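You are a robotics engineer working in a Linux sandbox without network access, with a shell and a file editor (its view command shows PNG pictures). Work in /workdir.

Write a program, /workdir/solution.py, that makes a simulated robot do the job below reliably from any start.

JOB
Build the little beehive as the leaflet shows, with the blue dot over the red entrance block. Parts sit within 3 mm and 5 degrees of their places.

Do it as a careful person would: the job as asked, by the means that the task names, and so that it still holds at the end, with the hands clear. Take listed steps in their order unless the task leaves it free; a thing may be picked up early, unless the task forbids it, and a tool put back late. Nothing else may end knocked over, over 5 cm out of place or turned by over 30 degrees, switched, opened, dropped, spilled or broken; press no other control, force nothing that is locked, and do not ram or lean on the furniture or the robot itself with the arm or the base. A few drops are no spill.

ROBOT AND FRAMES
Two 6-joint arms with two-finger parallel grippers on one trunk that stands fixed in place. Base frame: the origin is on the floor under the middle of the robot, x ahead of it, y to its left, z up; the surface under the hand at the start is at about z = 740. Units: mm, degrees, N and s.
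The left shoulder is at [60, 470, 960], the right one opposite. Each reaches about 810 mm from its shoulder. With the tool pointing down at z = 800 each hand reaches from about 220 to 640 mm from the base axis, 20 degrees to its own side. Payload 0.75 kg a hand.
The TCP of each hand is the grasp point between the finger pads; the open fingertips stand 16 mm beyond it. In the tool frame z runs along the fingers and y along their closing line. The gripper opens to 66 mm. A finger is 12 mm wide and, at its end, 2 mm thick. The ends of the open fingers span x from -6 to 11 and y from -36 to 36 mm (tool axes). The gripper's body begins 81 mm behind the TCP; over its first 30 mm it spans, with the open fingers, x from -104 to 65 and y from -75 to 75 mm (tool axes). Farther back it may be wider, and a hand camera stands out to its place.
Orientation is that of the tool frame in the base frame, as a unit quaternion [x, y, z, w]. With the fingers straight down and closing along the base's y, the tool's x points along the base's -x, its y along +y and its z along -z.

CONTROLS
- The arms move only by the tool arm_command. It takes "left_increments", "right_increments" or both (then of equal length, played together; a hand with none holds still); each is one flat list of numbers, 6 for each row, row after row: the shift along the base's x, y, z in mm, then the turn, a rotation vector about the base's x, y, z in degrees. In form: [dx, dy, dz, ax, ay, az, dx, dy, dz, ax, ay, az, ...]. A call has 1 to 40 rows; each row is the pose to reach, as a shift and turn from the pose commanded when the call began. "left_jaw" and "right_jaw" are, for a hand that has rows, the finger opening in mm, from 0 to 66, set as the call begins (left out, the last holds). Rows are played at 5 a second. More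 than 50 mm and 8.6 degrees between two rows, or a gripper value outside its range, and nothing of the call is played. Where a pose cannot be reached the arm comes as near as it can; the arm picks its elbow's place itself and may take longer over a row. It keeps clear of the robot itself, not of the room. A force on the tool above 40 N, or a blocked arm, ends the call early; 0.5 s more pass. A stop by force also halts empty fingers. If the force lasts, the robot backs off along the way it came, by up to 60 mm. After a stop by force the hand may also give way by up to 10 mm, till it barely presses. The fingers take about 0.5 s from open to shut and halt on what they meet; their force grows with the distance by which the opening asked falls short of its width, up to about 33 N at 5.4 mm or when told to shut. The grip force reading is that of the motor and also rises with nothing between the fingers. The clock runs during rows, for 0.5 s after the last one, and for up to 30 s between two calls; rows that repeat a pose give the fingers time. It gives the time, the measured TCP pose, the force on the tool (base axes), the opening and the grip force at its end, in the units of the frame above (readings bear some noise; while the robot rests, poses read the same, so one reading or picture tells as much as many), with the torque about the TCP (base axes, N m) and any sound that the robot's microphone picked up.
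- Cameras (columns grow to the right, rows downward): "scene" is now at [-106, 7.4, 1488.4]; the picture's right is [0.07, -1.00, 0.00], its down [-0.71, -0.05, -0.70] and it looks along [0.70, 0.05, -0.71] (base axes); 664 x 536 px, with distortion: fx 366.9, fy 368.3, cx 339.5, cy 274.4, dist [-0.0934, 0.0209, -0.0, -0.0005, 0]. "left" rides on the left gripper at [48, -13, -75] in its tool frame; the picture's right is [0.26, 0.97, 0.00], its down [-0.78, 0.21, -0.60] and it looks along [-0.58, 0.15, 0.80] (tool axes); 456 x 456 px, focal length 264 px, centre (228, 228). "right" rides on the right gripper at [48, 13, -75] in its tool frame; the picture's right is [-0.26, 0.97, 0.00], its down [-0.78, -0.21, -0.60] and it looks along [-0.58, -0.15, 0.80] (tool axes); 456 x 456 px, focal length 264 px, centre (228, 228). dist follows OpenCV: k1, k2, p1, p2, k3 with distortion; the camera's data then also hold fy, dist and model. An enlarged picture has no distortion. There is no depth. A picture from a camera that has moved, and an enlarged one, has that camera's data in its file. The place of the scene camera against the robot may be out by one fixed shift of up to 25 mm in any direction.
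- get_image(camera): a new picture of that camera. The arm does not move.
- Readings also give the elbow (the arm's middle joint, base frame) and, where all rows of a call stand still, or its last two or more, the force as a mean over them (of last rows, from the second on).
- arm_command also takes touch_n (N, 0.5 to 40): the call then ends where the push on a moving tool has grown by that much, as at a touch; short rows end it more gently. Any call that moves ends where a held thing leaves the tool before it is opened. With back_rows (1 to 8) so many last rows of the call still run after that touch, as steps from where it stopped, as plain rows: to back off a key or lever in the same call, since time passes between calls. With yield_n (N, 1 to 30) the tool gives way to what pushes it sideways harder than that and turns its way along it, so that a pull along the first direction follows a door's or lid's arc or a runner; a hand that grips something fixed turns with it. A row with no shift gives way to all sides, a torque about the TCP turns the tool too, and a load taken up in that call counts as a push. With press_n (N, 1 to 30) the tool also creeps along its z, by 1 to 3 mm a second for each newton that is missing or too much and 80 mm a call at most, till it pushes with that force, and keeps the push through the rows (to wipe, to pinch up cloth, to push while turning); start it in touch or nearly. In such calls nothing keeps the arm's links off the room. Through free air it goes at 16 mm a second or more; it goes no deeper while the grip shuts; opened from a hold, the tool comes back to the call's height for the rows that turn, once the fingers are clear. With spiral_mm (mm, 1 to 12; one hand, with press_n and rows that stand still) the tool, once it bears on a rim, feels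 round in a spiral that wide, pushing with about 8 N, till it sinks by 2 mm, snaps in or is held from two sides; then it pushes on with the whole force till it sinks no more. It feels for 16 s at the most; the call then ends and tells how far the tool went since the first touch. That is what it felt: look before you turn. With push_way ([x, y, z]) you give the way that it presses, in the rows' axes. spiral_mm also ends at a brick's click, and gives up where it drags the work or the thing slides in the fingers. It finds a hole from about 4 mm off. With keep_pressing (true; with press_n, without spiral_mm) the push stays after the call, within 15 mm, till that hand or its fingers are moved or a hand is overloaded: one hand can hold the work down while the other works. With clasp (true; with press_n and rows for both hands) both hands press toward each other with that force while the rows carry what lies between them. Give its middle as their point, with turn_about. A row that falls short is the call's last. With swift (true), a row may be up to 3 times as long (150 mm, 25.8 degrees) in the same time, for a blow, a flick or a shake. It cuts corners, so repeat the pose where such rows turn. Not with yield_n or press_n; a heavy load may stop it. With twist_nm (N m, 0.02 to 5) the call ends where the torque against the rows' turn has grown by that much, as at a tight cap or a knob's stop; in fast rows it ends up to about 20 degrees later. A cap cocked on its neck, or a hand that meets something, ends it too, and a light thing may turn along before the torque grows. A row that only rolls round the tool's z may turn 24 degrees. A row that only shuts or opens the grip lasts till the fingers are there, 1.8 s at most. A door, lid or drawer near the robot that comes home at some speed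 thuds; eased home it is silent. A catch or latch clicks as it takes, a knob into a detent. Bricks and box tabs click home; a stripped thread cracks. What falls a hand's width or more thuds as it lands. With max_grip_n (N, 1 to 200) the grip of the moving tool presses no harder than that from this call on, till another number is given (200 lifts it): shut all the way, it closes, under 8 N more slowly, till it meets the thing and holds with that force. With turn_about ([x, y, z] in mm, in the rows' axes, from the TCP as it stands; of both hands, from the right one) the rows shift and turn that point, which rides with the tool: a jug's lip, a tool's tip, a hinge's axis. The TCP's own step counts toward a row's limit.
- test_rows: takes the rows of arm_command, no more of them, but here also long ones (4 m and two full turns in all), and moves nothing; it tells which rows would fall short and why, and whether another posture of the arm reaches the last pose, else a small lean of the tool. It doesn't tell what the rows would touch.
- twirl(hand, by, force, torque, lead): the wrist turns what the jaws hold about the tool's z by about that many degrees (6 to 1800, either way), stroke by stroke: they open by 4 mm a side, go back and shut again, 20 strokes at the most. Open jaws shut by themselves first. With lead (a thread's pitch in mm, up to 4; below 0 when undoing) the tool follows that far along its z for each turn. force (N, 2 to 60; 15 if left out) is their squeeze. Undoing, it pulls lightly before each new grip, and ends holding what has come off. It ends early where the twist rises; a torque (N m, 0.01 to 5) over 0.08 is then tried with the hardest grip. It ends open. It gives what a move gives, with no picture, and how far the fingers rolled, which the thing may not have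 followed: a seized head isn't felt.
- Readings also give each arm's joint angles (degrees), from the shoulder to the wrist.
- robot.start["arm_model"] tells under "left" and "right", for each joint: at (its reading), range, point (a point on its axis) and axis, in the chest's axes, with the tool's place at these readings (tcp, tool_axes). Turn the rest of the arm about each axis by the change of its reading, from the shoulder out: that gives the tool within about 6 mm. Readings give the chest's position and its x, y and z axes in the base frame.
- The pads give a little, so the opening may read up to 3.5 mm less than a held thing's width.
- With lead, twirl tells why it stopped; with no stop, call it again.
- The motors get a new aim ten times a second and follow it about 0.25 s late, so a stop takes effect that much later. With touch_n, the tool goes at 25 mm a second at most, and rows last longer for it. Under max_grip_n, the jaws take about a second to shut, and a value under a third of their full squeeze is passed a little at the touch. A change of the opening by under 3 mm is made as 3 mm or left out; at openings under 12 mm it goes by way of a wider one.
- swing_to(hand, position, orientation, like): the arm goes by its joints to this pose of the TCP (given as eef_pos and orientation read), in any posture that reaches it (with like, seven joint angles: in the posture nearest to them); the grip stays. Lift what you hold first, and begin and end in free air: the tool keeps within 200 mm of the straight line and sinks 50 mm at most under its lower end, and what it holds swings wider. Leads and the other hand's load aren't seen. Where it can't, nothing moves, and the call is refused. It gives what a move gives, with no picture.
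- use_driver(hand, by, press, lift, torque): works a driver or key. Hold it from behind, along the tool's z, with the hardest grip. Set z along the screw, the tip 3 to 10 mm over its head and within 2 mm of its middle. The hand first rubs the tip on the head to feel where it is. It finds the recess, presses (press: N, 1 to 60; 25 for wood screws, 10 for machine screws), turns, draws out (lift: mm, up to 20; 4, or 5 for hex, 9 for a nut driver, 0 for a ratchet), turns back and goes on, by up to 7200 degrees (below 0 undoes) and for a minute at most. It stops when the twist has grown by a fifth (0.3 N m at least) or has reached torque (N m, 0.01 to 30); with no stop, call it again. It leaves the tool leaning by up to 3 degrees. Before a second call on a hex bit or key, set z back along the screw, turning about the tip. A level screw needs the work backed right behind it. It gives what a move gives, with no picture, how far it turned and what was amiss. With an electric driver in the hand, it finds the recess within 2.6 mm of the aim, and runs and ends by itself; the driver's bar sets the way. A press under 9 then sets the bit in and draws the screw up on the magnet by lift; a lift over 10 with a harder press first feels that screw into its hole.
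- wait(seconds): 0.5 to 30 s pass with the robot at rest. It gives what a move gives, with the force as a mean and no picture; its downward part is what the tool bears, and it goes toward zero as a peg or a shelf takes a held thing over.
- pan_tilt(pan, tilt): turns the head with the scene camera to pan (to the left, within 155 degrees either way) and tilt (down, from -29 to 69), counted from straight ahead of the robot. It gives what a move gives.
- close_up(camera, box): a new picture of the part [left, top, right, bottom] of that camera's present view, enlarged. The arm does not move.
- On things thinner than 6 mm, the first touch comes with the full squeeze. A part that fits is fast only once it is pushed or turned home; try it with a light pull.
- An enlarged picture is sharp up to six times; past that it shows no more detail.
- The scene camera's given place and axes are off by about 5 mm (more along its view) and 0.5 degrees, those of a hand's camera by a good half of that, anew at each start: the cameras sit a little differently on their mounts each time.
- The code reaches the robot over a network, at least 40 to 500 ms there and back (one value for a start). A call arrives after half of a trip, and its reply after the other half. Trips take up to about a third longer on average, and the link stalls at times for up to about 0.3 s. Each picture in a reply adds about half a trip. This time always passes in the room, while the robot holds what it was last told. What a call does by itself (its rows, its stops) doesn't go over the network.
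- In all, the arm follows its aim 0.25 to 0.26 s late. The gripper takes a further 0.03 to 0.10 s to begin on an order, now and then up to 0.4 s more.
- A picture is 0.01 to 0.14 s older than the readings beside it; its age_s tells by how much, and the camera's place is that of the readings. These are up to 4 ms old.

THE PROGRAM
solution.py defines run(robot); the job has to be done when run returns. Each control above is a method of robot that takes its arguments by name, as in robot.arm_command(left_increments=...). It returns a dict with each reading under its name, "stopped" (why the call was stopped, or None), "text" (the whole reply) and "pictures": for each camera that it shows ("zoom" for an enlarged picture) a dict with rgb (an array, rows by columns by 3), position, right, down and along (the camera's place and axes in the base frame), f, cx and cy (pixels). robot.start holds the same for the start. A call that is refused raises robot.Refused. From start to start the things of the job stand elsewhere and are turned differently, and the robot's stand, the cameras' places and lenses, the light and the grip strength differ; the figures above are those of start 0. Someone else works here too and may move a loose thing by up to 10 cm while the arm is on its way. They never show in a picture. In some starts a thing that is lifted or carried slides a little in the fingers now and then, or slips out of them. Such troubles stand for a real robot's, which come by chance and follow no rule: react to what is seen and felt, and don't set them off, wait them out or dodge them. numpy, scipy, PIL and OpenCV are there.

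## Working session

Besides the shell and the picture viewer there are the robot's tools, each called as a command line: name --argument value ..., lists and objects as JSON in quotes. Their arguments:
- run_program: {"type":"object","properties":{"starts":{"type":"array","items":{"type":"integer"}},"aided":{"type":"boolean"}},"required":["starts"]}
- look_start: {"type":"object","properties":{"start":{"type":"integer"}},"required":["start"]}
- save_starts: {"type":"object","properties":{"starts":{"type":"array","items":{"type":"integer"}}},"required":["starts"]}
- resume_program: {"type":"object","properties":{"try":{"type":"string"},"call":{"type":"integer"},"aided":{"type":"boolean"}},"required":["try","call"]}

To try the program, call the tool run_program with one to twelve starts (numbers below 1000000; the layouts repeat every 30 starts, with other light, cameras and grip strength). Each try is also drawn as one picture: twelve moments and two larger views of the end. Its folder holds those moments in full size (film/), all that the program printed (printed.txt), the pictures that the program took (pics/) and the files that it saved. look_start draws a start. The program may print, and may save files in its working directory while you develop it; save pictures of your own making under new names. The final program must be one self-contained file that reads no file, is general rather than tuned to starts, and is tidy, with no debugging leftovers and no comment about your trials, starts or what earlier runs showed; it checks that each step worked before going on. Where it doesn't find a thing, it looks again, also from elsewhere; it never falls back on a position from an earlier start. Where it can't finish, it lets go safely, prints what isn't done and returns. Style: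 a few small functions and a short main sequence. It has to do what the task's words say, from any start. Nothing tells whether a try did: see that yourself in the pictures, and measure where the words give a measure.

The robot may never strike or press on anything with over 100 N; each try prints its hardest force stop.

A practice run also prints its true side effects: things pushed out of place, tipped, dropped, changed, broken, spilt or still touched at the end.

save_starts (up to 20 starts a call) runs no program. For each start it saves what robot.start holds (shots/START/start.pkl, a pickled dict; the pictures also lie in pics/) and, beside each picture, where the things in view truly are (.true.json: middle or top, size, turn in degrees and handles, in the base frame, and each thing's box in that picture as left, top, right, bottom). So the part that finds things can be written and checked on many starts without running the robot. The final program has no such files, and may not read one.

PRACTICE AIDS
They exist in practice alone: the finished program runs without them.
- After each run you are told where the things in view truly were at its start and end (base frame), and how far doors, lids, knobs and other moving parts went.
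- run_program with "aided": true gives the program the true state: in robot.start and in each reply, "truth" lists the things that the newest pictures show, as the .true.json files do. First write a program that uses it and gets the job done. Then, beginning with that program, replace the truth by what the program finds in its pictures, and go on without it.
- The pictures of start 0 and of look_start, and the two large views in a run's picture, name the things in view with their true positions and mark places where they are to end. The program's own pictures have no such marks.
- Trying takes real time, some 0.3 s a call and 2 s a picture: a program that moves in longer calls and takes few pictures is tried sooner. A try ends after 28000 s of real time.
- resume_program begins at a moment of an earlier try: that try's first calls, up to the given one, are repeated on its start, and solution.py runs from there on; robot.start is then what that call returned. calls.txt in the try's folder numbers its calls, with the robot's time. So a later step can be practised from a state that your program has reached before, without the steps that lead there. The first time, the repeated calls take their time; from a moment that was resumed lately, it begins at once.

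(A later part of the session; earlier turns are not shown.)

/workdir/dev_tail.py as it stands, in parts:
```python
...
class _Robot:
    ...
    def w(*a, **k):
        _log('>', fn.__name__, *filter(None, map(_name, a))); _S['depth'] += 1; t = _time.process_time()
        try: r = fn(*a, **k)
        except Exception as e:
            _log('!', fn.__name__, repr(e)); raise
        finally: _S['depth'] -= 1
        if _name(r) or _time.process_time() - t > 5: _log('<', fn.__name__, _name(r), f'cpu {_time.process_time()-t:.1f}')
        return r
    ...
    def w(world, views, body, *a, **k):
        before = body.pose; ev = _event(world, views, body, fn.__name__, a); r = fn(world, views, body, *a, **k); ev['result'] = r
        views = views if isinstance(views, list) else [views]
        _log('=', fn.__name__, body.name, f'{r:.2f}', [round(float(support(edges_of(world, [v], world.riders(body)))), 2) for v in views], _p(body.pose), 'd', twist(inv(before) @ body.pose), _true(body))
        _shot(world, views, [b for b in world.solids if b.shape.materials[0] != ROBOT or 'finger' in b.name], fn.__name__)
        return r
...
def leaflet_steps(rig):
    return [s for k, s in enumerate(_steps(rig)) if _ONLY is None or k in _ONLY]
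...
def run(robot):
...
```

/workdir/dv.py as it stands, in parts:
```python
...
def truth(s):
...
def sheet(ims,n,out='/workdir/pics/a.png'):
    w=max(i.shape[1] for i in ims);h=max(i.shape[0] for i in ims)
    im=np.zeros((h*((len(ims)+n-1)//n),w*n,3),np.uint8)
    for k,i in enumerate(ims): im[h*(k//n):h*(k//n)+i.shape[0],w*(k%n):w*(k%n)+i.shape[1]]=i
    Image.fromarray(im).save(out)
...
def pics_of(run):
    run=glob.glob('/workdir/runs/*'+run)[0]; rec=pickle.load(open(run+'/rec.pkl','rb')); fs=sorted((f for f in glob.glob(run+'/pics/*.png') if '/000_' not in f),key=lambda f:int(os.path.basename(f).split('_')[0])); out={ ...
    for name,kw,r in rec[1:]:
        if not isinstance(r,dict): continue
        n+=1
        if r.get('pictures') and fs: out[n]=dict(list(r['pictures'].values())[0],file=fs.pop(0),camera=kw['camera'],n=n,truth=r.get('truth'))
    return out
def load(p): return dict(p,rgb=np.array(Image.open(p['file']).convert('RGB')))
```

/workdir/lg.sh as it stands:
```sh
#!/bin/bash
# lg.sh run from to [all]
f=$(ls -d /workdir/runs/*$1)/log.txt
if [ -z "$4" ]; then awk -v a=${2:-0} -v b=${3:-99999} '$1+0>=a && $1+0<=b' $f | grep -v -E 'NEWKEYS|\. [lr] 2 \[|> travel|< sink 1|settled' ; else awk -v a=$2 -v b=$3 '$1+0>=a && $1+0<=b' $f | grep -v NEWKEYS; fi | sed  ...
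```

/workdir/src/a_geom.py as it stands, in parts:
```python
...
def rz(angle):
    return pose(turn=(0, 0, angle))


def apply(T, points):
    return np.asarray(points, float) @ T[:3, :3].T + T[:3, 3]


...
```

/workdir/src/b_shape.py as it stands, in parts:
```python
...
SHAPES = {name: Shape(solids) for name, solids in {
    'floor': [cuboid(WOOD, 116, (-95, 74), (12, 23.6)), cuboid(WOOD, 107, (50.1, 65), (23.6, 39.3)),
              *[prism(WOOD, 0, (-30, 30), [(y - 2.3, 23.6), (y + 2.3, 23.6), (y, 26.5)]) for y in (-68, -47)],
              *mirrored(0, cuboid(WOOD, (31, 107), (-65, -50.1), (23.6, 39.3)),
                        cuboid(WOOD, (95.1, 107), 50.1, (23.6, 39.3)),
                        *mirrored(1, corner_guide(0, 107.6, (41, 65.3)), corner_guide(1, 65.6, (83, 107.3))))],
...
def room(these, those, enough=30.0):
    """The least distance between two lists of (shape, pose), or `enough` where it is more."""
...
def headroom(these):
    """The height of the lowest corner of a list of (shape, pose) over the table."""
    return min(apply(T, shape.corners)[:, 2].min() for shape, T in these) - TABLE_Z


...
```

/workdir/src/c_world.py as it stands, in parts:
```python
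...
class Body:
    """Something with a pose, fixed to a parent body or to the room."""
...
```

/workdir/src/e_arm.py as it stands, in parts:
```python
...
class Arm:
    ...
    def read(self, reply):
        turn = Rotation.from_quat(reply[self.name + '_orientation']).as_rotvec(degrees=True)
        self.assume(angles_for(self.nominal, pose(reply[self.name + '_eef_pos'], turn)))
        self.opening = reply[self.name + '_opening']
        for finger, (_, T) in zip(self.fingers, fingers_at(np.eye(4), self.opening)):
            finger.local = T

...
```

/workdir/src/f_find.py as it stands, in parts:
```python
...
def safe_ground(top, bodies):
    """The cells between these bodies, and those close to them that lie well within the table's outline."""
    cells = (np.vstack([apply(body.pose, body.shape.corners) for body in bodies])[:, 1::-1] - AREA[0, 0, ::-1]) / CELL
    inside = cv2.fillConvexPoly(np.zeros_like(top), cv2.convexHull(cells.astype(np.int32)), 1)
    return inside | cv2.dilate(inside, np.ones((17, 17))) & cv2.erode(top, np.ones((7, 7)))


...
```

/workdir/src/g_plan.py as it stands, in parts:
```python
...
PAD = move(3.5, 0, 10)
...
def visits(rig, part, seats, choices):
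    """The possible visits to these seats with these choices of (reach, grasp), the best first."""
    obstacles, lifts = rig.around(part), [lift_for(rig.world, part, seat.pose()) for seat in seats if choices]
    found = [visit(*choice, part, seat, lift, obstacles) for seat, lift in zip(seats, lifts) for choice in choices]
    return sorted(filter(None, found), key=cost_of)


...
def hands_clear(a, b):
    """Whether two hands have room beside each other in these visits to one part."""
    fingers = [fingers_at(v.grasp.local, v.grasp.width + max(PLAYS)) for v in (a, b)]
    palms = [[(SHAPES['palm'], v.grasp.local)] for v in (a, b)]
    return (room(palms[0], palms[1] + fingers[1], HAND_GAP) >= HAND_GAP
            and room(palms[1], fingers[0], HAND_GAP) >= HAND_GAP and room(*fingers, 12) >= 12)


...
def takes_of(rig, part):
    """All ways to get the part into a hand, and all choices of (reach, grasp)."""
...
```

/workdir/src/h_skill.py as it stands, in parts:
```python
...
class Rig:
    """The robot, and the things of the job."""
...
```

```bash
cd /workdir; python why.py 19 2 take leave | cut -c1-200; grep -n "errors\|END rack\|END screen\|END floor\|END feeder\|END board\|END roof" runs/013_start49/log.txt | cut -c1-200; ./lg.sh 013_start49 88 200 | tail -50 | grep -v "File\|~~\|END\|\^" | head -20
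```

```text
take r 5 [  0.   0. 112.] tilt 10 strain 2.2 [2.2, 2.1, 2.1, 2.0] [  24.   19.  103.    5.   49. -171.] | 30.0 cuff/block | 27.9 finger-/frame
take r 5 [  0.   0. 112.] tilt 20 strain 1.6 [1.6, 1.4, 1.4, 1.4] [  25.   15.  112.    2.   35. -168.] | 30.0 cuff/block | 26.9 finger-/frame
take r 5 [  0.   0. 112.] tilt 30 strain 2.1 [1.9, 1.2, 1.4, 1.2] [  26.   12.  121.   -5.   20. -160.] | 30.0 cuff/block | 26.8 finger-/frame
take r 5 [  0.   0. 112.] tilt 50 strain inf [4.4, inf, inf, inf] [  29.   12.  134. -148.   18.  -16.] | 28.4 palm/feeder | 24.0 finger-/frame
take r 5 [  0.   0. 112.] tilt -50 strain inf [4.7, inf, inf, inf] [  28.   11.  133. -146.   16.  162.] | 30.0 cuff/block | 22.8 finger+/frame
take r 5 [  0.   0. 112.] tilt -30 strain 1.5 [1.5, 0.8, 0.9, 0.7] [ 26.  12. 119.  -5.  21.  19.] | 30.0 cuff/block | 26.1 finger+/frame
take r 5 [  0.   0. 112.] tilt -20 strain 0.3 [0.3, 0.2, 0.2, 0.2] [ 24.  15. 111.   2.  36.  11.] | 30.0 cuff/block | 27.1 finger+/frame
take r 5 [  0.   0. 112.] tilt -10 strain 0.1 [0.1, 0.1, 0.1, 0.1] [ 24.  20. 101.   5.  50.   9.] | 30.0 cuff/block | 27.7 finger+/frame
take r 5 [  0.   0. 112.] tilt 0 strain 0.0 [0.0, 0.0, 0.0, 0.0] [23. 26. 91.  6. 64.  7.] | 30.0 cuff/block | 27.8 finger+/frame
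take r 5 [  0.   0. 112.] tilt 10 strain 0.2 [0.1, 0.2, 0.1, 0.1] [22. 33. 80.  7. 79.  7.] | 30.0 cuff/block | 27.9 finger+/frame
take r 5 [  0.   0. 112.] tilt 20 strain 0.7 [0.3, 0.7, 0.3, 0.4] [22. 40. 69.  8. 93.  7.] | 30.0 cuff/block | 26.9 finger+/frame
take r 5 [  0.   0. 112.] tilt 30 strain inf [1.0, inf, 1.3, 1.6] [ 21.  49.  55.   9. 107.   7.] | 30.0 cuff/block | 26.8 finger+/frame
take r 5 [  0. -45. 112.] tilt 10 strain 1.9 [1.9, 1.8, 1.8, 1.7] [  25.   12.  114.    5.   45. -170.] | 30.0 cuff/block | 27.9 finger-/frame
take r 5 [  0. -45. 112.] tilt 20 strain 1.4 [1.4, 1.1, 1.2, 1.1] [  26.    8.  122.    1.   31. -166.] | 30.0 cuff/block | 26.9 finger-/frame
take r 5 [  0. -45. 112.] tilt 30 strain 2.6 [2.4, 1.3, 1.6, 1.2] [  28.    5.  130.  -10.   17. -154.] | 30.0 cuff/block | 26.8 finger-/frame
take r 5 [  0. -45. 112.] tilt 50 strain inf [4.1, 3.7, 3.8, inf] [  31.    6.  143. -148.   22.  -14.] | 27.6 palm/feeder | 25.4 finger-/frame
take r 5 [  0. -45. 112.] tilt -50 strain inf [4.5, 3.8, 3.9, inf] [  31.    6.  142. -146.   20.  164.] | 30.0 cuff/block | 24.9 finger+/frame
take r 5 [  0. -45. 112.] tilt -30 strain 2.2 [2.1, 1.1, 1.3, 1.0] [ 27.   6. 129.  -9.  18.  24.] | 30.0 cuff/block | 26.1 finger+/frame
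take r 5 [  0. -45. 112.] tilt -20 strain 0.5 [0.5, 0.3, 0.4, 0.3] [ 26.   9. 121.   1.  32.  13.] | 30.0 cuff/block | 27.1 finger+/frame
take r 5 [  0. -45. 112.] tilt -10 strain 0.2 [0.2, 0.1, 0.1, 0.1] [ 25.  13. 112.   5.  46.  10.] | 30.0 cuff/block | 27.7 finger+/frame
take r 5 [  0. -45. 112.] tilt 0 strain 0.1 [0.1, 0.0, 0.0, 0.0] [ 24.  18. 103.   6.  60.   8.] | 30.0 cuff/block | 27.8 finger+/frame
take r 5 [  0. -45. 112.] tilt 10 strain 0.1 [0.0, 0.1, 0.0, 0.1] [23. 25. 94.  8. 73.  7.] | 30.0 cuff/block | 27.9 finger+/frame
take r 5 [  0. -45. 112.] tilt 20 strain 0.2 [0.1, 0.2, 0.1, 0.2] [22. 32. 84.  8. 86.  7.] | 30.0 cuff/block | 26.9 finger+/frame
take r 5 [  0. -45. 112.] tilt 30 strain 0.9 [0.3, 0.9, 0.4, 0.5] [22. 39. 74.  9. 98.  7.] | 30.0 cuff/block | 26.8 finger+/frame
take r 5 [  0. -45. 112.] tilt 40 strain inf [1.1, inf, 1.4, 1.7] [ 22.  47.  64.  10. 111.   7.] | 27.5 knuckle+/frame | 25.6 finger+/frame
take r 5 [  0.  45. 112.] tilt 10 strain 2.5 [2.5, 2.4, 2.4, 2.3] [  23.   26.   91.    5.   54. -172.] | 30.0 cuff/block | 27.9 finger-/frame
take r 5 [  0.  45. 112.] tilt 20 strain 1.8 [1.8, 1.7, 1.7, 1.7] [  24.   22.  101.    3.   39. -170.] | 30.0 cuff/block | 26.9 finger-/frame
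take r 5 [  0.  45. 112.] tilt 30 strain 1.7 [1.6, 1.2, 1.3, 1.2] [  25.   18.  110.   -3.   23. -164.] | 30.0 cuff/block | 26.8 finger-/frame
take r 5 [  0.  45. 112.] tilt -30 strain 1.0 [0.9, 0.6, 0.6, 0.5] [ 24.  19. 109.  -2.  24.  15.] | 30.0 cuff/block | 26.1 finger+/frame
take r 5 [  0.  45. 112.] tilt -20 strain 0.2 [0.2, 0.1, 0.1, 0.1] [23. 22. 99.  3. 40. 10.] | 30.0 cuff/block | 27.1 finger+/frame
take r 5 [  0.  45. 112.] tilt -10 strain 0.1 [0.1, 0.1, 0.1, 0.1] [23. 27. 89.  5. 55.  8.] | 30.0 cuff/block | 27.7 finger+/frame
take r 5 [  0.  45. 112.] tilt 0 strain 0.1 [0.1, 0.1, 0.1, 0.1] [22. 34. 77.  6. 70.  7.] | 30.0 cuff/block | 27.8 finger+/frame
take r 5 [  0.  45. 112.] tilt 10 strain 0.5 [0.3, 0.5, 0.3, 0.4] [22. 42. 64.  7. 86.  7.] | 30.0 cuff/block | 27.9 finger+/frame
take r 5 [  0.  45. 112.] tilt 20 strain inf [1.1, inf, 1.4, 1.7] [ 21.  52.  47.   8. 103.   7.] | 30.0 cuff/block | 26.9 finger+/frame
leave l 5 [  0.   0. 112.] tilt -10 strain inf [1.0, 3.1, inf, inf] [-47.  51.  44. -10.  91. 138.] | 30.0 cuff/block | 20.8 finger+/box
leave l 5 [  0.   0. 112.] tilt 0 strain inf [0.3, 0.6, 1.0, inf] [-50.  43.  58.  -3.  78. 135.] | 30.0 cuff/block | 21.2 finger+/box
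leave l 5 [  0.   0. 112.] tilt 10 strain 1.0 [0.2, 0.2, 0.4, 1.0] [-53.  38.  68.   5.  66. 130.] | 29.9 knuckle+/box | 19.9 finger+/box
leave l 5 [  0.   0. 112.] tilt 20 strain 0.4 [0.1, 0.1, 0.2, 0.4] [-56.  34.  77.  15.  56. 121.] | 19.3 knuckle+/box | 17.7 finger+/box
leave l 5 [  0.   0. 112.] tilt 30 strain 0.2 [0.1, 0.1, 0.1, 0.2] [-59.  32.  84.  29.  49. 108.] | 14.0 knuckle+/box | 15.4 finger+/box
leave l 5 [  0.   0. 112.] tilt 40 strain 0.2 [0.1, 0.1, 0.1, 0.1] [-62.  31.  90.  45.  45.  93.] | 6.6 knuckle+/box | 8.7 finger+/box
leave l 5 [  0.   0. 112.] tilt 50 strain 0.1 [0.1, 0.1, 0.1, 0.1] [-65.  32.  95.  63.  46.  75.] | -2.6 knuckle+/box | 1.2 finger+/box
leave l 5 [  0.   0. 112.] tilt 60 strain 0.1 [0.1, 0.1, 0.1, 0.1] [-67.  34.  98.  78.  50.  60.] | -8.3 knuckle+/box | -4.5 finger-/box
leave l 5 [  0.   0. 112.] tilt 70 strain 0.1 [0.1, 0.1, 0.1, 0.1] [-69.  37. 100.  90.  57.  48.] | -6.1 knuckle+/box | -3.4 finger+/box
leave l 5 [  0.   0. 112.] tilt -70 strain 0.1 [0.1, 0.1, 0.1, 0.1] [ -68.   37.  100.   90.   57. -131.] | -6.1 knuckle+/box | -1.0 finger+/box
leave l 5 [  0.   0. 112.] tilt -60 strain 0.1 [0.1, 0.1, 0.1, 0.1] [ -67.   33.   98.   78.   50. -119.] | -4.1 knuckle+/box | 3.8 finger+/box
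leave l 5 [  0.   0. 112.] tilt -50 strain 0.1 [0.1, 0.1, 0.1, 0.1] [ -64.   31.   94.   62.   46. -103.] | 1.9 knuckle+/box | 6.6 finger+/box
leave l 5 [  0.   0. 112.] tilt -40 strain 0.2 [0.1, 0.1, 0.1, 0.1] [-61.  31.  89.  45.  46. -86.] | 10.8 knuckle+/box | 13.8 finger+/box
leave l 5 [  0.   0. 112.] tilt -30 strain 0.2 [0.1, 0.1, 0.1, 0.2] [-58.  32.  83.  28.  50. -70.] | 16.4 knuckle-/box | 17.9 finger-/box
leave l 5 [  0.   0. 112.] tilt -20 strain 0.4 [0.1, 0.1, 0.2, 0.4] [-55.  34.  76.  15.  57. -58.] | 19.6 knuckle-/box | 19.6 finger-/box
leave l 5 [  0.   0. 112.] tilt -10 strain 1.3 [0.2, 0.2, 0.4, 1.3] [-52.  39.  66.   5.  67. -49.] | 30.0 cuff/block | 20.8 finger-/box
leave l 5 [  0.   0. 112.] tilt 0 strain inf [0.4, 0.7, 1.3, inf] [-49.  44.  55.  -3.  79. -44.] | 30.0 cuff/block | 21.2 finger-/box
leave l 5 [  0.   0. 112.] tilt 10 strain inf [1.3, inf, inf, inf] [-47.  52.  41. -10.  92. -41.] | 29.9 knuckle+/box | 19.9 finger-/box
leave l 5 [  0. -45. 112.] tilt -30 strain inf [2.7, inf, inf, inf] [-45.  58.  34. -24. 108. 136.] | 15.4 palm/box | 1.5 finger-/box
leave l 5 [  0. -45. 112.] tilt -20 strain inf [0.8, 2.5, 2.9, inf] [-48.  49.  49. -17.  95. 138.] | 24.8 knuckle+/box | 1.0 finger-/box
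leave l 5 [  0. -45. 112.] tilt -10 strain inf [0.3, 0.6, 0.9, inf] [-50.  42.  61. -11.  83. 136.] | 30.0 cuff/block | 0.7 finger-/box
leave l 5 [  0. -45. 112.] tilt 0 strain 1.0 [0.1, 0.2, 0.3, 1.0] [-53.  36.  70.  -3.  72. 132.] | 30.0 cuff/block | 0.2 finger-/box
leave l 5 [  0. -45. 112.] tilt 10 strain 0.4 [0.1, 0.1, 0.2, 0.4] [-57.  32.  78.   6.  62. 125.] | 30.0 cuff/block | -0.6 finger+/box
leave l 5 [  0. -45. 112.] tilt 20 strain 0.2 [0.1, 0.1, 0.1, 0.2] [-60.  29.  85.  17.  54. 115.] | 28.2 knuckle+/box | -2.3 finger+/box
leave l 5 [  0. -45. 112.] tilt 30 strain 0.1 [0.1, 0.1, 0.1, 0.1] [-64.  27.  92.  31.  49. 102.] | 21.9 knuckle+/box | -3.4 finger+/box
leave l 5 [  0. -45. 112.] tilt 40 strain 0.1 [0.1, 0.1, 0.1, 0.1] [-67.  27.  97.  47.  47.  86.] | 22.8 knuckle+/box | -4.2 finger+/box
leave l 5 [  0. -45. 112.] tilt 50 strain 0.1 [0.1, 0.1, 0.1, 0.1] [-70.  29. 100.  63.  49.  70.] | 22.3 knuckle+/box | -4.8 finger+/box
leave l 5 [  0. -45. 112.] tilt 60 strain 0.1 [0.1, 0.1, 0.1, 0.0] [-73.  31. 103.  77.  54.  56.] | 12.2 palm/trunk | -4.7 finger+/box
leave l 5 [  0. -45. 112.] tilt 70 strain 0.1 [0.1, 0.1, 0.1, 0.1] [-74.  35. 104.  87.  61.  46.] | -11.4 palm/trunk | -4.5 finger+/box
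leave l 5 [  0. -45. 112.] tilt -70 strain 0.1 [0.1, 0.1, 0.1, 0.1] [ -74.   34.  104.   87.   61. -133.] | 24.9 knuckle+/box | -4.2 finger-/box
leave l 5 [  0. -45. 112.] tilt -60 strain 0.1 [0.1, 0.1, 0.1, 0.0] [ -72.   31.  103.   76.   54. -122.] | 23.4 knuckle+/box | -4.8 finger-/box
leave l 5 [  0. -45. 112.] tilt -50 strain 0.1 [0.1, 0.1, 0.1, 0.1] [ -69.   28.  100.   62.   49. -108.] | 21.8 knuckle+/box | -4.7 finger-/box
leave l 5 [  0. -45. 112.] tilt -40 strain 0.1 [0.1, 0.1, 0.1, 0.1] [-66.  27.  96.  46.  47. -92.] | 22.1 knuckle-/box | -4.5 finger-/box
leave l 5 [  0. -45. 112.] tilt -30 strain 0.2 [0.1, 0.1, 0.1, 0.1] [-63.  28.  90.  31.  49. -77.] | 24.2 knuckle-/box | -3.6 finger-/box
leave l 5 [  0. -45. 112.] tilt -20 strain 0.2 [0.1, 0.1, 0.1, 0.2] [-59.  29.  84.  17.  55. -64.] | 27.2 knuckle+/box | -2.4 finger-/box
leave l 5 [  0. -45. 112.] tilt -10 strain 0.5 [0.1, 0.1, 0.2, 0.4] [-56.  33.  77.   6.  63. -54.] | 30.0 cuff/block | 0.6 finger+/box
leave l 5 [  0. -45. 112.] tilt 0 strain 1.2 [0.2, 0.2, 0.4, 1.2] [-53.  37.  68.  -3.  73. -48.] | 30.0 cuff/block | 0.2 finger+/box
leave l 5 [  0. -45. 112.] tilt 10 strain inf [0.3, 0.7, 1.0, inf] [-50.  43.  59. -11.  84. -44.] | 30.0 cuff/block | 0.7 finger+/box
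leave l 5 [  0. -45. 112.] tilt 20 strain inf [0.9, inf, inf, inf] [-47.  50.  47. -17.  96. -42.] | 21.5 knuckle-/box | 1.0 finger+/box
leave l 5 [  0. -45. 112.] tilt 30 strain inf [3.7, inf, inf, inf] [-45.  60.  30. -24. 110. -44.] | 13.2 knuckle-/box | 1.5 finger+/box
leave l 5 [  0.  45. 112.] tilt 0 strain inf [1.3, inf, inf, inf] [-46.  53.  39.  -3.  86. 139.] | 30.0 cuff/block | 0.2 finger-/box
leave l 5 [  0.  45. 112.] tilt 10 strain inf [0.4, 0.5, 1.2, inf] [-49.  45.  55.   4.  71. 134.] | 30.0 cuff/block | 0.7 finger-/box
leave l 5 [  0.  45. 112.] tilt 20 strain 1.0 [0.2, 0.2, 0.4, 1.0] [-52.  40.  67.  14.  60. 127.] | 21.5 knuckle+/box | 1.0 finger-/box
leave l 5 [  0.  45. 112.] tilt 30 strain 0.4 [0.1, 0.1, 0.2, 0.3] [-55.  36.  76.  26.  50. 115.] | 13.2 knuckle+/box | 1.5 finger-/box
leave l 5 [  0.  45. 112.] tilt 40 strain 0.2 [0.1, 0.1, 0.1, 0.2] [-57.  35.  83.  43.  45. 100.] | 12.5 knuckle+/box | 1.3 finger-/box
leave l 5 [  0.  45. 112.] tilt 50 strain 0.2 [0.2, 0.1, 0.1, 0.1] [-60.  35.  88.  61.  43.  82.] | 5.5 palm/box | 1.3 finger-/box
leave l 5 [  0.  45. 112.] tilt 60 strain 0.1 [0.1, 0.1, 0.1, 0.1] [-62.  37.  92.  79.  47.  65.] | 4.2 palm/box | 1.5 finger-/box
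leave l 5 [  0.  45. 112.] tilt -40 strain 0.3 [0.1, 0.1, 0.1, 0.2] [-57.  35.  82.  42.  45. -79.] | 7.8 palm/box | 1.2 finger+/box
leave l 5 [  0.  45. 112.] tilt -30 strain 0.4 [0.1, 0.1, 0.2, 0.4] [-54.  37.  74.  26.  51. -63.] | 15.4 palm/box | 1.5 finger+/box
leave l 5 [  0.  45. 112.] tilt -20 strain 1.3 [0.2, 0.2, 0.4, 1.3] [-51.  40.  65.  13.  61. -52.] | 24.8 knuckle-/box | 1.0 finger+/box
leave l 5 [  0.  45. 112.] tilt -10 strain inf [0.5, 0.6, 1.6, inf] [-48.  46.  53.   4.  73. -45.] | 30.0 cuff/block | 0.7 finger+/box
leave l 5 [  0.  45. 112.] tilt 0 strain inf [1.8, inf, inf, inf] [-46.  55.  35.  -3.  88. -41.] | 30.0 cuff/block | 0.2 finger+/box
leave r 5 [  0.   0. 112.] tilt 30 strain inf [3.3, 2.6, inf, inf] [  67.   61.   29.  -26.   81. -109.] | 14.0 knuckle+/box | 15.4 finger+/box
leave r 5 [  0.   0. 112.] tilt 40 strain inf [1.3, 0.9, inf, inf] [ 70.  57.  42. -38.  72. -99.] | 6.6 knuckle+/box | 8.7 finger+/box
leave r 5 [  0.   0. 112.] tilt 50 strain inf [0.9, 0.6, 1.3, inf] [ 72.  56.  49. -50.  69. -89.] | -2.6 knuckle+/box | 1.2 finger+/box
leave r 5 [  0.   0. 112.] tilt 60 strain 1.7 [0.8, 0.5, 0.7, 1.4] [ 74.  57.  53. -63.  69. -79.] | -8.3 knuckle+/box | -4.5 finger-/box
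leave r 5 [  0.   0. 112.] tilt 70 strain 1.3 [1.0, 0.6, 0.6, 0.8] [ 76.  59.  55. -74.  71. -71.] | -6.1 knuckle+/box | -3.4 finger+/box
leave r 5 [  0.   0. 112.] tilt -70 strain 1.3 [1.0, 0.5, 0.6, 0.8] [ 75.  59.  55. -74.  71. 108.] | -6.1 knuckle+/box | -1.0 finger+/box
leave r 5 [  0.   0. 112.] tilt -60 strain 1.9 [0.8, 0.5, 0.8, 1.6] [ 74.  56.  53. -62.  69. 100.] | -4.1 knuckle+/box | 3.8 finger+/box
leave r 5 [  0.   0. 112.] tilt -50 strain inf [0.9, 0.6, 1.5, inf] [ 72.  56.  48. -50.  69.  90.] | 1.9 knuckle+/box | 6.6 finger+/box
leave r 5 [  0.   0. 112.] tilt -40 strain inf [1.5, 1.0, inf, inf] [ 69.  57.  40. -38.  73.  79.] | 10.8 knuckle+/box | 13.8 finger+/box
leave r 5 [  0. -45. 112.] tilt 20 strain inf [2.6, inf, inf, inf] [  68.   59.   31.  -17.   85. -110.] | 28.2 knuckle+/box | -2.3 finger+/box
leave r 5 [  0. -45. 112.] tilt 30 strain inf [1.1, 1.1, inf, inf] [  71.   54.   43.  -28.   77. -102.] | 21.9 knuckle+/box | -3.4 finger+/box
leave r 5 [  0. -45. 112.] tilt 40 strain inf [0.7, 0.6, 1.3, inf] [ 74.  52.  51. -39.  72. -93.] | 22.8 knuckle+/box | -4.2 finger+/box
leave r 5 [  0. -45. 112.] tilt 50 strain 1.8 [0.5, 0.4, 0.7, 1.7] [ 76.  53.  55. -51.  70. -84.] | 22.3 knuckle+/box | -4.8 finger+/box
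leave r 5 [  0. -45. 112.] tilt 60 strain 1.0 [0.5, 0.4, 0.5, 0.8] [ 79.  54.  58. -63.  71. -75.] | 12.2 palm/trunk | -4.7 finger+/box
leave r 5 [  0. -45. 112.] tilt 70 strain 0.9 [0.7, 0.5, 0.4, 0.5] [ 80.  57.  60. -73.  74. -67.] | -11.4 palm/trunk | -4.5 finger+/box
leave r 5 [  0. -45. 112.] tilt -70 strain 0.9 [0.7, 0.5, 0.4, 0.6] [ 80.  56.  60. -73.  74. 112.] | 24.9 knuckle+/box | -4.2 finger-/box
leave r 5 [  0. -45. 112.] tilt -60 strain 1.1 [0.5, 0.4, 0.5, 0.9] [ 78.  54.  58. -62.  72. 104.] | 23.4 knuckle+/box | -4.8 finger-/box
leave r 5 [  0. -45. 112.] tilt -50 strain 2.1 [0.6, 0.4, 0.8, 2.1] [ 76.  52.  55. -51.  71.  95.] | 21.8 knuckle+/box | -4.7 finger-/box
leave r 5 [  0. -45. 112.] tilt -40 strain inf [0.7, 0.6, 1.6, inf] [ 73.  53.  49. -39.  72.  86.] | 22.1 knuckle-/box | -4.5 finger-/box
leave r 5 [  0. -45. 112.] tilt -30 strain inf [1.2, 1.2, inf, inf] [ 71.  55.  41. -27.  77.  77.] | 24.2 knuckle-/box | -3.6 finger-/box
leave r 5 [  0.  45. 112.] tilt 50 strain inf [2.1, 1.0, inf, inf] [ 68.  61.  39. -48.  69. -96.] | 5.5 palm/box | 1.3 finger-/box
leave r 5 [  0.  45. 112.] tilt 60 strain inf [1.6, 0.7, 1.5, inf] [ 70.  61.  45. -62.  67. -85.] | 4.2 palm/box | 1.5 finger-/box
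279: 100   258 left errors [ 0.1  0.3  0.3 -0.8 -1.5 -0.1] base [-3.4  5.5  1.5  0.1 -0.3  0. ] sag [0.03, -0.13, -0.5, -0.09, -0.04, 0.06] fric [0.3, 0.64, 0.42, 0.15, 0.06, 0.32]
280: 100   258 right errors [-1.1  0.  -0.4  2.9  2.8 -1.8] base [ 4.6  1.3 -0.4  0.1  0.2  0. ] sag [-0.01, -0.52, -0.14, -0.03, -0.18, 0.03] fric [0.27, 0.56, 0.29, 0.1, 0.06, 0.3]
281: 100   258 END roof [288.6 383.7 739.7] [-0.  -0.  88.2] rel [-266.4 -144.    -0.8] [  -0.1   -0.  -178.7]
282: 100   258 END feeder [ 355.9 -421.   740.1] [  0.    0.  103.4] rel [533.5 -33.1  -0. ] [  -0.     0.  -163.4]
285: 100   258 END rack [ 449.2 -192.4  739.8] [  0.   -0.1 -78.4] rel [300.1  47.6  -0.3] [ 0.1 -0.1 14.7]
286: 100   258 END floor [417.9 109.9 740.2] [ -0.1   0.  -93.1] rel [0. 0. 0.] [-0.  0.  0.]
287: 100   258 END board [ 267.4 -150.   740. ] [  0.  -0. -87.] rel [ 267.6 -136.2   -0.3] [ 0.1 -0.1  6.1]
289: 100   258 END screen [ 469.2 -290.3  752.3] [ -0.1   3.8 -78.4] rel [396.8  72.9  12.3] [-0.1  3.8 14.7]
 98 258 > clearing_plan screen
 98 258 > choose_plan screen
 98 258 < choose_plan cpu 8.0
 98 258 > choose_plan screen
 98 258 < choose_plan cpu 7.7
 98 258 > choose_plan screen
 98 258 < choose_plan cpu 8.1
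 98 258 ! clearing_plan Trouble('no hand can bring the screen to its place')
 98 258 > recover
 98 258 > review
 99 258 > choose_plan screen
 99 258 < choose_plan cpu 8.0
 99 258 > clearing_plan screen
 99 258 > choose_plan screen
 99 258 < choose_plan cpu 8.1
 99 258 > choose_plan screen
 99 258 < choose_plan cpu 7.8
 99 258 > choose_plan screen
 99 258 < choose_plan cpu 7.9
 99 258 ! clearing_plan Trouble('no hand can bring the screen to its place')
```

```bash
cd /workdir; cat > rp.py <<'EOF'
exec(open('/workdir/dv.py').read())
import zlib
class FakeRobot:
    def __init__(s, rec): s.rec=rec; s.start=rec[0][2]; s.k=0; s.Refused=KeyError
    def __getattr__(s,name):
        def call(**kw):
            s.k+=1; r=s.rec[s.k][2]
            if r.get('pictures'): r=dict(r,pictures={k:dict(p,rgb=np.zeros((536,664,3),np.uint8)) for k,p in r['pictures'].items()})
            return r
        return call
def rig_at(run, n=10**9, which=-1):
    d=glob.glob('/workdir/runs/*'+run)[0]; rec=pickle.load(open(d+'/rec.pkl','rb')); evs=pickle.load(open(d+'/events.pkl','rb'))
    rec=[r for r in rec if isinstance(r[2],dict)]
    ev=[e for e in evs if e['n']<=n]; ev=[e for e in ev if e['n']==ev[-1]['n']][which]
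    rig=Rig(FakeRobot(rec)); w=rig.world
    last=[r for _,_,r in rec[:ev['n']+1] if 'left_eef_pos' in r][-1]
    for a in rig.arms: a.read(last)
    B=list({id(x):x for x in w.unsure+w.solids}.values())
    for b,(name,local,parent,slot) in zip(B,ev['bodies']):
        assert b.name==name; b.local=local; b.parent=None if parent is None else B[parent]
    C=np.frombuffer(zlib.decompress(ev['cov'])).reshape(len(w.covariance),-1); w.covariance=C+np.triu(C,1).T
    for a in rig.arms:
        a.load=next((b for b in (*rig.things.values(),*rig.frames) if b.parent is a.hand),None); a.held_width=a.opening
    s=int(run.split('start')[1])%30
    rig.table=ev.get('table') if ev.get('table') is not None else safe_ground(pickle.load(open('/workdir/tables.pkl','rb'))[s],[Body(n,T,None) for n,T in truth(s)])
    rig.ev,rig.B,rig.rec=ev,B,rec
    return rig
NAME={id(v):k for k,v in SHAPES.items()}
def worst(solids,obs):
    r=[(room([a],[b]),NAME[id(a[0])],NAME[id(b[0])]) for a in solids for b in obs]+[(headroom([a]),NAME[id(a[0])],'table') for a in solids]
    m=min(r); return f'{m[0]:.1f} {m[1]}/{m[2]}'
def gd(v):
    G=v.grasp.local; return f"{v.reach.arm.name[0]} {apply(G@PAD,(0,0,0)).round()} z{G[:3,2].round(1)} t{np.degrees(np.arcsin(G[2,0])):.0f} w{v.grasp.width:.0f} c{v.cost:.1f}"
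EOF
cat > t1.py <<'EOF'
exec(open('rp.py').read())
rig=rig_at('013_start49'); part=rig.things['screen']; seat=leaflet_steps(rig)[2][1]; seats=[seat, seat._replace(local=seat.local @ rz(180))]
takes,choices=takes_of(rig,part); leaves=visits(rig,part,seats,choices)
print(len(takes),len(leaves))
for v in takes: print('T',gd(v))
for v in leaves: print('L',gd(v), sum(hands_clear(t,v) for t in takes if t.reach is not v.reach))
EOF
python t1.py | awk '{printf "%s | ", $0} NR%3==0{print ""}' | sed -E 's/ +/ /g' | cut -c1-250 | head -50
```

```text
40 34 | T r [ 0. 0. 112.] z[-0. 0. -1.] t0 w5 c0.1 | T r [ 0. 0. 112.] z[-0. -0.2 -1. ] t10 w5 c0.1 | 
T r [ 0. 0. 112.] z[-0. 0.2 -1. ] t-10 w5 c0.3 | T r [ 0. 0. 112.] z[-0. -0.3 -0.9] t20 w5 c0.5 | T r [ 0. 0. 112.] z[-0. 0.3 -0.9] t-20 w5 c0.8 | 
T r [ 0. -45. 112.] z[-0. -0.2 -1. ] t10 w5 c0.8 | T r [ 0. -45. 112.] z[-0. 0. -1.] t0 w5 c0.9 | T r [ 0. 45. 112.] z[-0. 0. -1.] t0 w5 c0.9 | 
T r [ 0. -45. 112.] z[-0. -0.3 -0.9] t20 w5 c0.9 | T r [ 0. 45. 112.] z[-0. 0.2 -1. ] t-10 w5 c1.0 | T r [ 0. -45. 112.] z[-0. 0.2 -1. ] t-10 w5 c1.1 | 
T r [ 0. 45. 112.] z[-0. -0.2 -1. ] t10 w5 c1.1 | T r [ 0. 0. 112.] z[ 0. 0.3 -0.9] t20 w5 c1.2 | T r [ 0. 45. 112.] z[-0. 0.3 -0.9] t-20 w5 c1.3 | 
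T r [ 0. 0. 112.] z[ 0. 0.2 -1. ] t10 w5 c1.4 | T r [ 0. -45. 112.] z[-0. -0.5 -0.9] t30 w5 c1.4 | T r [ 0. -45. 112.] z[-0. 0.3 -0.9] t-20 w5 c1.8 | 
T r [ 0. 0. 112.] z[ 0. -0. -1.] t0 w5 c1.9 | T r [ 0. -45. 112.] z[ 0. 0.2 -1. ] t10 w5 c2.0 | T r [ 0. -45. 112.] z[ 0. 0.3 -0.9] t20 w5 c2.0 | 
T r [ 0. 45. 112.] z[ 0. 0.3 -0.9] t20 w5 c2.0 | T r [ 0. 0. 112.] z[-0. -0.5 -0.9] t30 w5 c2.3 | T r [ 0. 45. 112.] z[ 0. 0.2 -1. ] t10 w5 c2.4 | 
T r [ 0. 0. 112.] z[ 0. -0.2 -1. ] t-10 w5 c2.4 | T r [ 0. -45. 112.] z[ 0. -0. -1.] t0 w5 c2.4 | T r [ 0. 45. 112.] z[-0. 0.5 -0.9] t-30 w5 c2.8 | 
T r [ 0. 0. 112.] z[-0. 0.5 -0.9] t-30 w5 c2.8 | T r [ 0. 0. 112.] z[ 0. 0.5 -0.9] t30 w5 c2.8 | T r [ 0. 45. 112.] z[ 0. -0. -1.] t0 w5 c2.9 | 
T r [ 0. 45. 112.] z[ 0. 0.5 -0.9] t30 w5 c2.9 | T r [ 0. -45. 112.] z[ 0. -0.2 -1. ] t-10 w5 c2.9 | T r [ 0. 0. 112.] z[ 0. -0.3 -0.9] t-20 w5 c2.9 | 
T r [ 0. 45. 112.] z[-0. -0.3 -0.9] t20 w5 c3.1 | T r [ 0. -45. 112.] z[-0. -0.6 -0.8] t40 w5 c3.3 | T r [ 0. 45. 112.] z[ 0. -0.2 -1. ] t-10 w5 c3.4 | 
T r [ 0. -45. 112.] z[ 0. -0.3 -0.9] t-20 w5 c3.5 | T r [ 0. -45. 112.] z[ 0. -0.5 -0.9] t-30 w5 c4.1 | T r [ 0. 0. 112.] z[ 0. -0.5 -0.9] t-30 w5 c4.5 | 
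T r [ 0. 45. 112.] z[ 0. -0.3 -0.9] t-20 w5 c4.9 | T r [ 0. -45. 112.] z[ 0. -0.6 -0.8] t-40 w5 c5.8 | L l [ 0. 0. 112.] z[ 0. 0.5 -0.9] t30 w5 c0.3 0 | 
L l [ 0. 0. 112.] z[-0. -0.5 -0.9] t30 w5 c0.3 0 | L l [ 0. 0. 112.] z[ 0. 0.3 -0.9] t20 w5 c0.5 0 | L l [ 0. 0. 112.] z[-0. -0.3 -0.9] t20 w5 c0.5 0 | 
L l [ 0. 0. 112.] z[-0. 0.5 -0.9] t-30 w5 c0.7 0 | L l [ 0. 0. 112.] z[ 0. -0.5 -0.9] t-30 w5 c0.7 0 | L l [ 0. 0. 112.] z[-0. 0.3 -0.9] t-20 w5 c0.8 0 | 
L l [ 0. 0. 112.] z[ 0. -0.3 -0.9] t-20 w5 c0.8 0 | L l [ 0. 0. 112.] z[-0. 0.6 -0.8] t-40 w5 c1.0 0 | L l [ 0. 0. 112.] z[ 0. -0.6 -0.8] t-40 w5 c1.0 0 | 
L l [ 0. -45. 112.] z[-0. -0.6 -0.8] t40 w5 c1.3 0 | L l [ 0. 45. 112.] z[ 0. 0.6 -0.8] t40 w5 c1.3 0 | L l [ 0. 45. 112.] z[ 0. 0.5 -0.9] t30 w5 c1.3 0 | 
L l [ 0. -45. 112.] z[-0. -0.5 -0.9] t30 w5 c1.3 0 | L l [ 0. 0. 112.] z[ 0. 0.2 -1. ] t10 w5 c1.3 0 | L l [ 0. 0. 112.] z[-0. -0.2 -1. ] t10 w5 c1.3 0 | 
L l [ 0. 0. 112.] z[ 0. 0.6 -0.8] t40 w5 c1.7 0 | L l [ 0. 0. 112.] z[-0. -0.6 -0.8] t40 w5 c1.7 0 | L l [ 0. 45. 112.] z[-0. 0.5 -0.9] t-30 w5 c1.7 0 | 
L l [ 0. -45. 112.] z[ 0. -0.5 -0.9] t-30 w5 c1.7 0 | L l [ 0. 0. 112.] z[-0. 0.2 -1. ] t-10 w5 c1.9 0 | L l [ 0. 0. 112.] z[ 0. -0.2 -1. ] t-10 w5 c1.9 0 | 
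L l [ 0. 45. 112.] z[ 0. 0.3 -0.9] t20 w5 c2.1 0 | L l [ 0. -45. 112.] z[-0. -0.3 -0.9] t20 w5 c2.1 0 | L l [ 0. -45. 112.] z[-0. 0. -1.] t0 w5 c2.4 0 | 
L l [ 0. 45. 112.] z[ 0. -0. -1.] t0 w5 c2.4 0 | L l [ 0. 45. 112.] z[-0. 0.6 -0.8] t-40 w5 c2.5 0 | L l [ 0. -45. 112.] z[ 0. -0.6 -0.8] t-40 w5 c2.5 0 | 
L l [ 0. 45. 112.] z[-0. 0.3 -0.9] t-20 w5 c2.8 0 | L l [ 0. -45. 112.] z[ 0. -0.3 -0.9] t-20 w5 c2.8 0 | L l [ 0. 45. 112.] z[ 0. 0.8 -0.6] t50 w5 c3.1 0 | 
L l [ 0. -45. 112.] z[-0. -0.8 -0.6] t50 w5 c3.1 0 | L l [ 0. 45. 112.] z[ 0. 0.9 -0.5] t60 w5 c4.4 0 | L l [ 0. -45. 112.] z[-0. -0.9 -0.5] t60 w5 c4.4 0 | 
```

```bash
cd /workdir; grep -n "SINK screen" runs/013_start31/log.txt | head -3 | cut -c1-30; ./lg.sh 013_start31 128 175 all | grep -v "track floor\|travel\|look_at" | cut -c1-190 | head -60
```

```text
248: 135   359    SINK screen 
254: 140   365    SINK screen 
259: 144   373    SINK screen 
 129 346 = track screen 0.71 [0.61, 0.7, 0.72] [379.7 10.4 880.2] [-0.1 -0.2 -178.1] d [-0. -0.2 0.1 -0.1 0. -0.1] TRUE d=[-3. 1.7 -0.7] yaw -178.0 tilt 0 z [880.0, 1003.0]
 130 350 . r 2 [4.2 -2. -7.9 -0.8 -0. -0.2] at [378.1, 2.8, 991.2] F [2.3, 2.0, -2.3] op 3.9 33.3 
 131 351 . r 2 [1.2 1.1 5.7 0.5 -0.1 -0.7] at [378.7, 2.5, 994.9] F [-4.1, -4.6, -5.1] op 3.9 33.3 
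 132 352 . r 2 [-0.5 1. 0.9 0.3 0.1 0.2] at [378.2, 3.2, 995.5] F [-2.4, -3.8, -5.2] op 3.9 32.9 
 132 352 settled [-0.19, -0.97, 0.47, 0.13, 0.02, 0.01] q [51.5 34. 54.5 13.5 76.7 140.]
 133 354 . r 5 [0.2 -0.9 -19.2 -1. 0.5 0.2] at [379.0, 4.0, 988.0] F [3.4, 5.4, 2.1] op 3.9 32.9 
 134 357 . r 8 [2.2 -1.1 -14.4 0.1 0.1 -0.3] at [379.8, 3.9, 973.3] F [3.2, 5.1, 1.9] op 3.9 33.3 
 135 359 . r 7 [0.2 0.2 -11.5 0. 0. -0.] at [379.8, 3.7, 965.4] F [0.2, 2.6, 3.7] op 3.9 33.2 
 135 359 SINK screen False [0. 0.] from [1.2 -0.1 114. -0. -0.1 0.] to [-1.4 -1.4 84. -0.4 0.3 -0.2]
 136 360 . r 3 [-0.7 2.4 14.6 0.3 -0.3 -0.2] at [379.8, 2.4, 971.3] F [-6.6, -8.6, -4.2] op 3.9 32.6 
 139 360 = track screen 0.72 [0.59, 0.73, 0.72] [381.8 9.1 853.6] [-0.1 -0.1 -178.5] d [0.3 -0. -0.5 -0. -0. -0.] TRUE d=[-2.9 1. -0.1] yaw -178.0 tilt 0 z [853.0, 976.0]
 140 365 . r 6 [-4.3 0.9 -14.2 -0.4 0.1 0.7] at [379.8, 3.1, 966.0] F [3.0, 2.2, 2.3] op 3.9 33.1 
 140 365 SINK screen False [0. 0.] from [-1. 1.1 89.3 -0.1 -0.1 -0.4] to [-1.7 -0.3 84.1 -0.4 0.2 -0.5]
 141 366 . r 3 [1.3 1.1 14.8 0.4 -0.3 -0.3] at [379.2, 3.3, 971.0] F [-5.7, -7.7, -3.7] op 3.9 32.8 
 142 368 . r 6 [-2.5 -1.8 -8.6 0.2 0.1 0.3] at [378.6, 2.8, 963.2] F [8.4, 8.3, 1.5] op 3.9 33.2 
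 143 371 . r 8 [0.3 0.3 -19.9 -0.5 0.4 -0.] at [378.1, 3.3, 950.0] F [3.7, 4.2, 2.5] op 3.9 32.8 
 144 373 . r 8 [4.9 -3. -13.2 0. 0. -0.6] at [378.6, 3.2, 940.3] F [0.6, 1.8, 3.2] op 3.9 33.2 
 144 373 SINK screen False [0.8 0.8] from [-0.8 0.2 89.1 -0.1 0.1 -0.2] to [-1.6 -1.2 58.5 -0.7 0.8 -0.4]
 145 375 . r 3 [2.2 2.1 16.1 0.4 -0.2 -0.5] at [378.4, 2.4, 948.5] F [-8.4, -10.0, -2.5] op 3.9 33.1 
 146 377 . r 8 [-3. 1.2 -17.6 -0.4 0.2 0.8] at [379.5, 4.3, 938.2] F [1.6, 2.5, 4.4] op 3.9 32.3 
 146 377 SINK screen False [-0.8 -0.8] from [-0. 0.7 66.6 -0.2 0.1 -0.2] to [-1.5 -1.9 56.3 -0.5 0.3 -0.3]
 147 379 . r 3 [1. 0.2 21.5 0.8 -0.7 -0.5] at [379.1, 3.6, 944.2] F [-3.5, -5.2, -5.3] op 3.9 32.5 
 150 379 = track screen 0.72 [0.58, 0.74, 0.76] [381.2 10. 826.7] [0.1 -0.1 -178.2] d [0.4 0.2 0.2 0.1 -0.2 0.] TRUE d=[-3.3 0.9 -0.2] yaw -178.0 tilt 0 z [826.0, 949.0]
 151 384 . r 8 [-4.3 1.1 -25.9 -0.7 0.5 0.6] at [378.9, 4.9, 934.1] F [1.2, 0.8, 3.7] op 3.9 33.1 
 151 384 SINK screen False [0. 0.] from [-0.3 0.6 62.4 0.1 -0.1 0.1] to [-1.4 -1.6 52.4 -0.3 0.4 -0.1]
 152 385 . r 3 [6.2 -1.9 28.1 1.4 -1. -1.1] at [378.2, 3.3, 940.6] F [0.8, 0.9, -5.6] op 3.9 32.9 
 153 388 . r 8 [-6.9 2.7 -31.7 -1.3 1. 1.1] at [378.4, 4.6, 930.9] F [2.0, 0.5, 3.2] op 3.9 32.6 
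 153 388 SINK screen False [0.8 -0.8] from [0.7 0.8 58.9 0.1 -0.2 -0.4] to [-0.9 -1.5 49.2 -0.4 0.5 -0.4]
 154 389 . r 3 [6.8 -2.4 16.2 0.4 -0.3 -0.5] at [378.3, 3.2, 935.1] F [-6.4, -7.8, -3.1] op 3.9 33.2 
 155 392 . r 8 [-0.3 -2.3 -21.6 -0.4 0.4 -0.] at [379.0, 4.2, 925.9] F [0.5, 1.6, 3.2] op 3.9 32.8 
 155 392 SINK screen False [-0.8 0.8] from [0.2 0.6 53.4 -0. 0. -0.3] to [-1. -1.8 44.3 -0.7 0.3 0.]
 156 393 . r 3 [-3.7 5.1 16.5 0.3 -0.3 0.1] at [379.3, 3.4, 931.0] F [-6.1, -7.1, -2.9] op 3.9 32.9 
 159 393 = track screen 0.74 [0.57, 0.71, 0.79] [381.7 10.1 813.5] [0. 0.1 -178.6] d [-0.1 0.4 -0.1 0.3 0.1 -0.1] TRUE d=[-3.6 0.9 0.] yaw -178.0 tilt 0 z [813.0, 936.0]
 160 398 . r 8 [-1.8 -0.8 -20.6 -0.2 0.4 0.4] at [379.2, 4.4, 920.9] F [-0.9, -0.2, 3.5] op 3.9 32.7 
 160 398 SINK screen False [0. 0.] from [-0.9 0.8 49.2 0. 0.1 -0.3] to [-1.6 -1.3 39.2 -0.5 0.5 -0.3]
 161 400 . r 3 [4.2 -0.4 15.5 0.3 -0.3 -0.8] at [378.7, 3.7, 925.2] F [-4.4, -6.4, -3.5] op 3.9 32.3 
 162 402 . r 8 [-3.3 -2.7 -21.4 -0.3 0.3 0.5] at [378.3, 2.8, 913.7] F [2.7, 3.6, 2.4] op 3.9 33.1 
 162 402 SINK screen False [1.6 1.6] from [-0.3 0.5 43.4 0.1 0.1 -0.4] to [-0.9 0.5 32. -0.3 0.6 -0.3]
 163 403 . r 3 [5.5 1.5 14.3 0.4 -0.2 -0.8] at [378.2, 4.4, 921.5] F [-8.8, -9.3, -2.8] op 3.9 33.0 
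 164 406 . r 8 [0. 0.2 -17.8 -0.4 0.2 0.5] at [379.7, 4.8, 909.6] F [-4.6, -5.0, 2.0] op 3.9 33.2 
 164 406 SINK screen False [-1.6 -1.6] from [-0.1 -1.1 39.8 -0.3 0.2 -0.2] to [-1. -1.5 27.9 -0.3 -0.1 -0.1]
 165 407 . r 3 [-4.1 3.2 26.1 1.3 -1.1 0.1] at [379.3, 3.9, 917.0] F [3.5, 3.0, -4.7] op 3.9 33.1 
 166 410 . r 8 [-3.8 -0. -30.7 -1.3 1.1 0.5] at [378.9, 5.1, 906.3] F [-0.7, -1.7, 3.3] op 3.9 32.8 
 166 410 SINK screen False [1.6 -1.6] from [-0.9 0.1 35.2 -0. 0.1 -0.1] to [-1. -1.6 24.6 -0.2 0.3 -0.2]
 167 411 . r 3 [8.4 -2.8 27.5 1.3 -1.1 -0.8] at [378.6, 3.9, 913.5] F [-1.4, -0.2, -5.3] op 3.9 32.2 
 168 414 . r 8 [-0.3 -3.4 -30.9 -1.3 1.1 0.2] at [379.6, 4.0, 903.1] F [-2.1, -0.9, 2.3] op 3.9 32.5 
 168 414 SINK screen False [-1.6 1.6] from [-0.4 -0.4 31.8 -0.2 0.2 0.] to [-1.1 -0.8 21.4 -0.4 0.1 -0.1]
 168 414 ! insert Trouble('the screen does not go into its place')
 168 414 ! place Trouble('the screen does not go into its place')
 168 414 SEATED screen False [-1. -0.4 21.4 -0.4 0.1 -0.1] TRUE d=[-3.7 -0.3 27.9] yaw -178.0 tilt 0 z [813.0, 936.0]
 168 414 > recover
 169 422 . l 36 [-152.4 366. 87.6 25.8 -79.5 -98.1] at [287.8, 517.3, 1094.7] F [5.2, 0.0, 3.9] op 65.5 0.1 
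 170 424 . r 9 [-1.7 3.8 58.6 1.7 -1.1 -0.2] at [379.2, 4.2, 941.0] F [0.3, -0.2, -6.1] op 3.9 33.0 
 171 427 . r 10 [-1.5 -1.8 45. 0. 0. 0.] at [379.3, 4.8, 985.2] F [-0.6, -1.1, -5.2] op 3.9 33.2 
 172 430 . r 10 [-0.3 -0.2 32.5 -1. 0.8 0.] at [380.0, 3.8, 1034.3] F [-9.9, -14.2, -7.0] op 3.9 33.0 
 173 437 . r 28 [-93.6 -525.7 54.2 -19.9 -18.7 89.2] at [288.6, -519.3, 1098.4] F [5.8, 0.2, 3.2] op 3.9 32.8 
 173 437 > review
 174 437 > choose_plan screen
 174 437 < choose_plan P(0.7 V(right 0.0 G(4.9,[-0.2 -0.1 111.1],tilt 21,side 0)) - V(right 0.7 G(4.9,[-0.2 -0.1 111.1],tilt 21,side 0)) [380.7 10.8 764.2] [0. 0. -178.4]) cpu 4.5
 174 437 > place screen V(right 0.7 G(4.9,[-0.2 -0.1 111.1],tilt 21,side 0))
```

```bash
cd /workdir; cat > t1.py <<'EOF'
exec(open('rp.py').read())
ims=[]
for r in ('013_start46','013_start36'):
    P=pics_of(r); ks=sorted(P)[-2:]
    ims+=[load(P[k])['rgb'] for k in ks]
sheet(ims,2)
EOF
python t1.py
```

```text
(no output)
```

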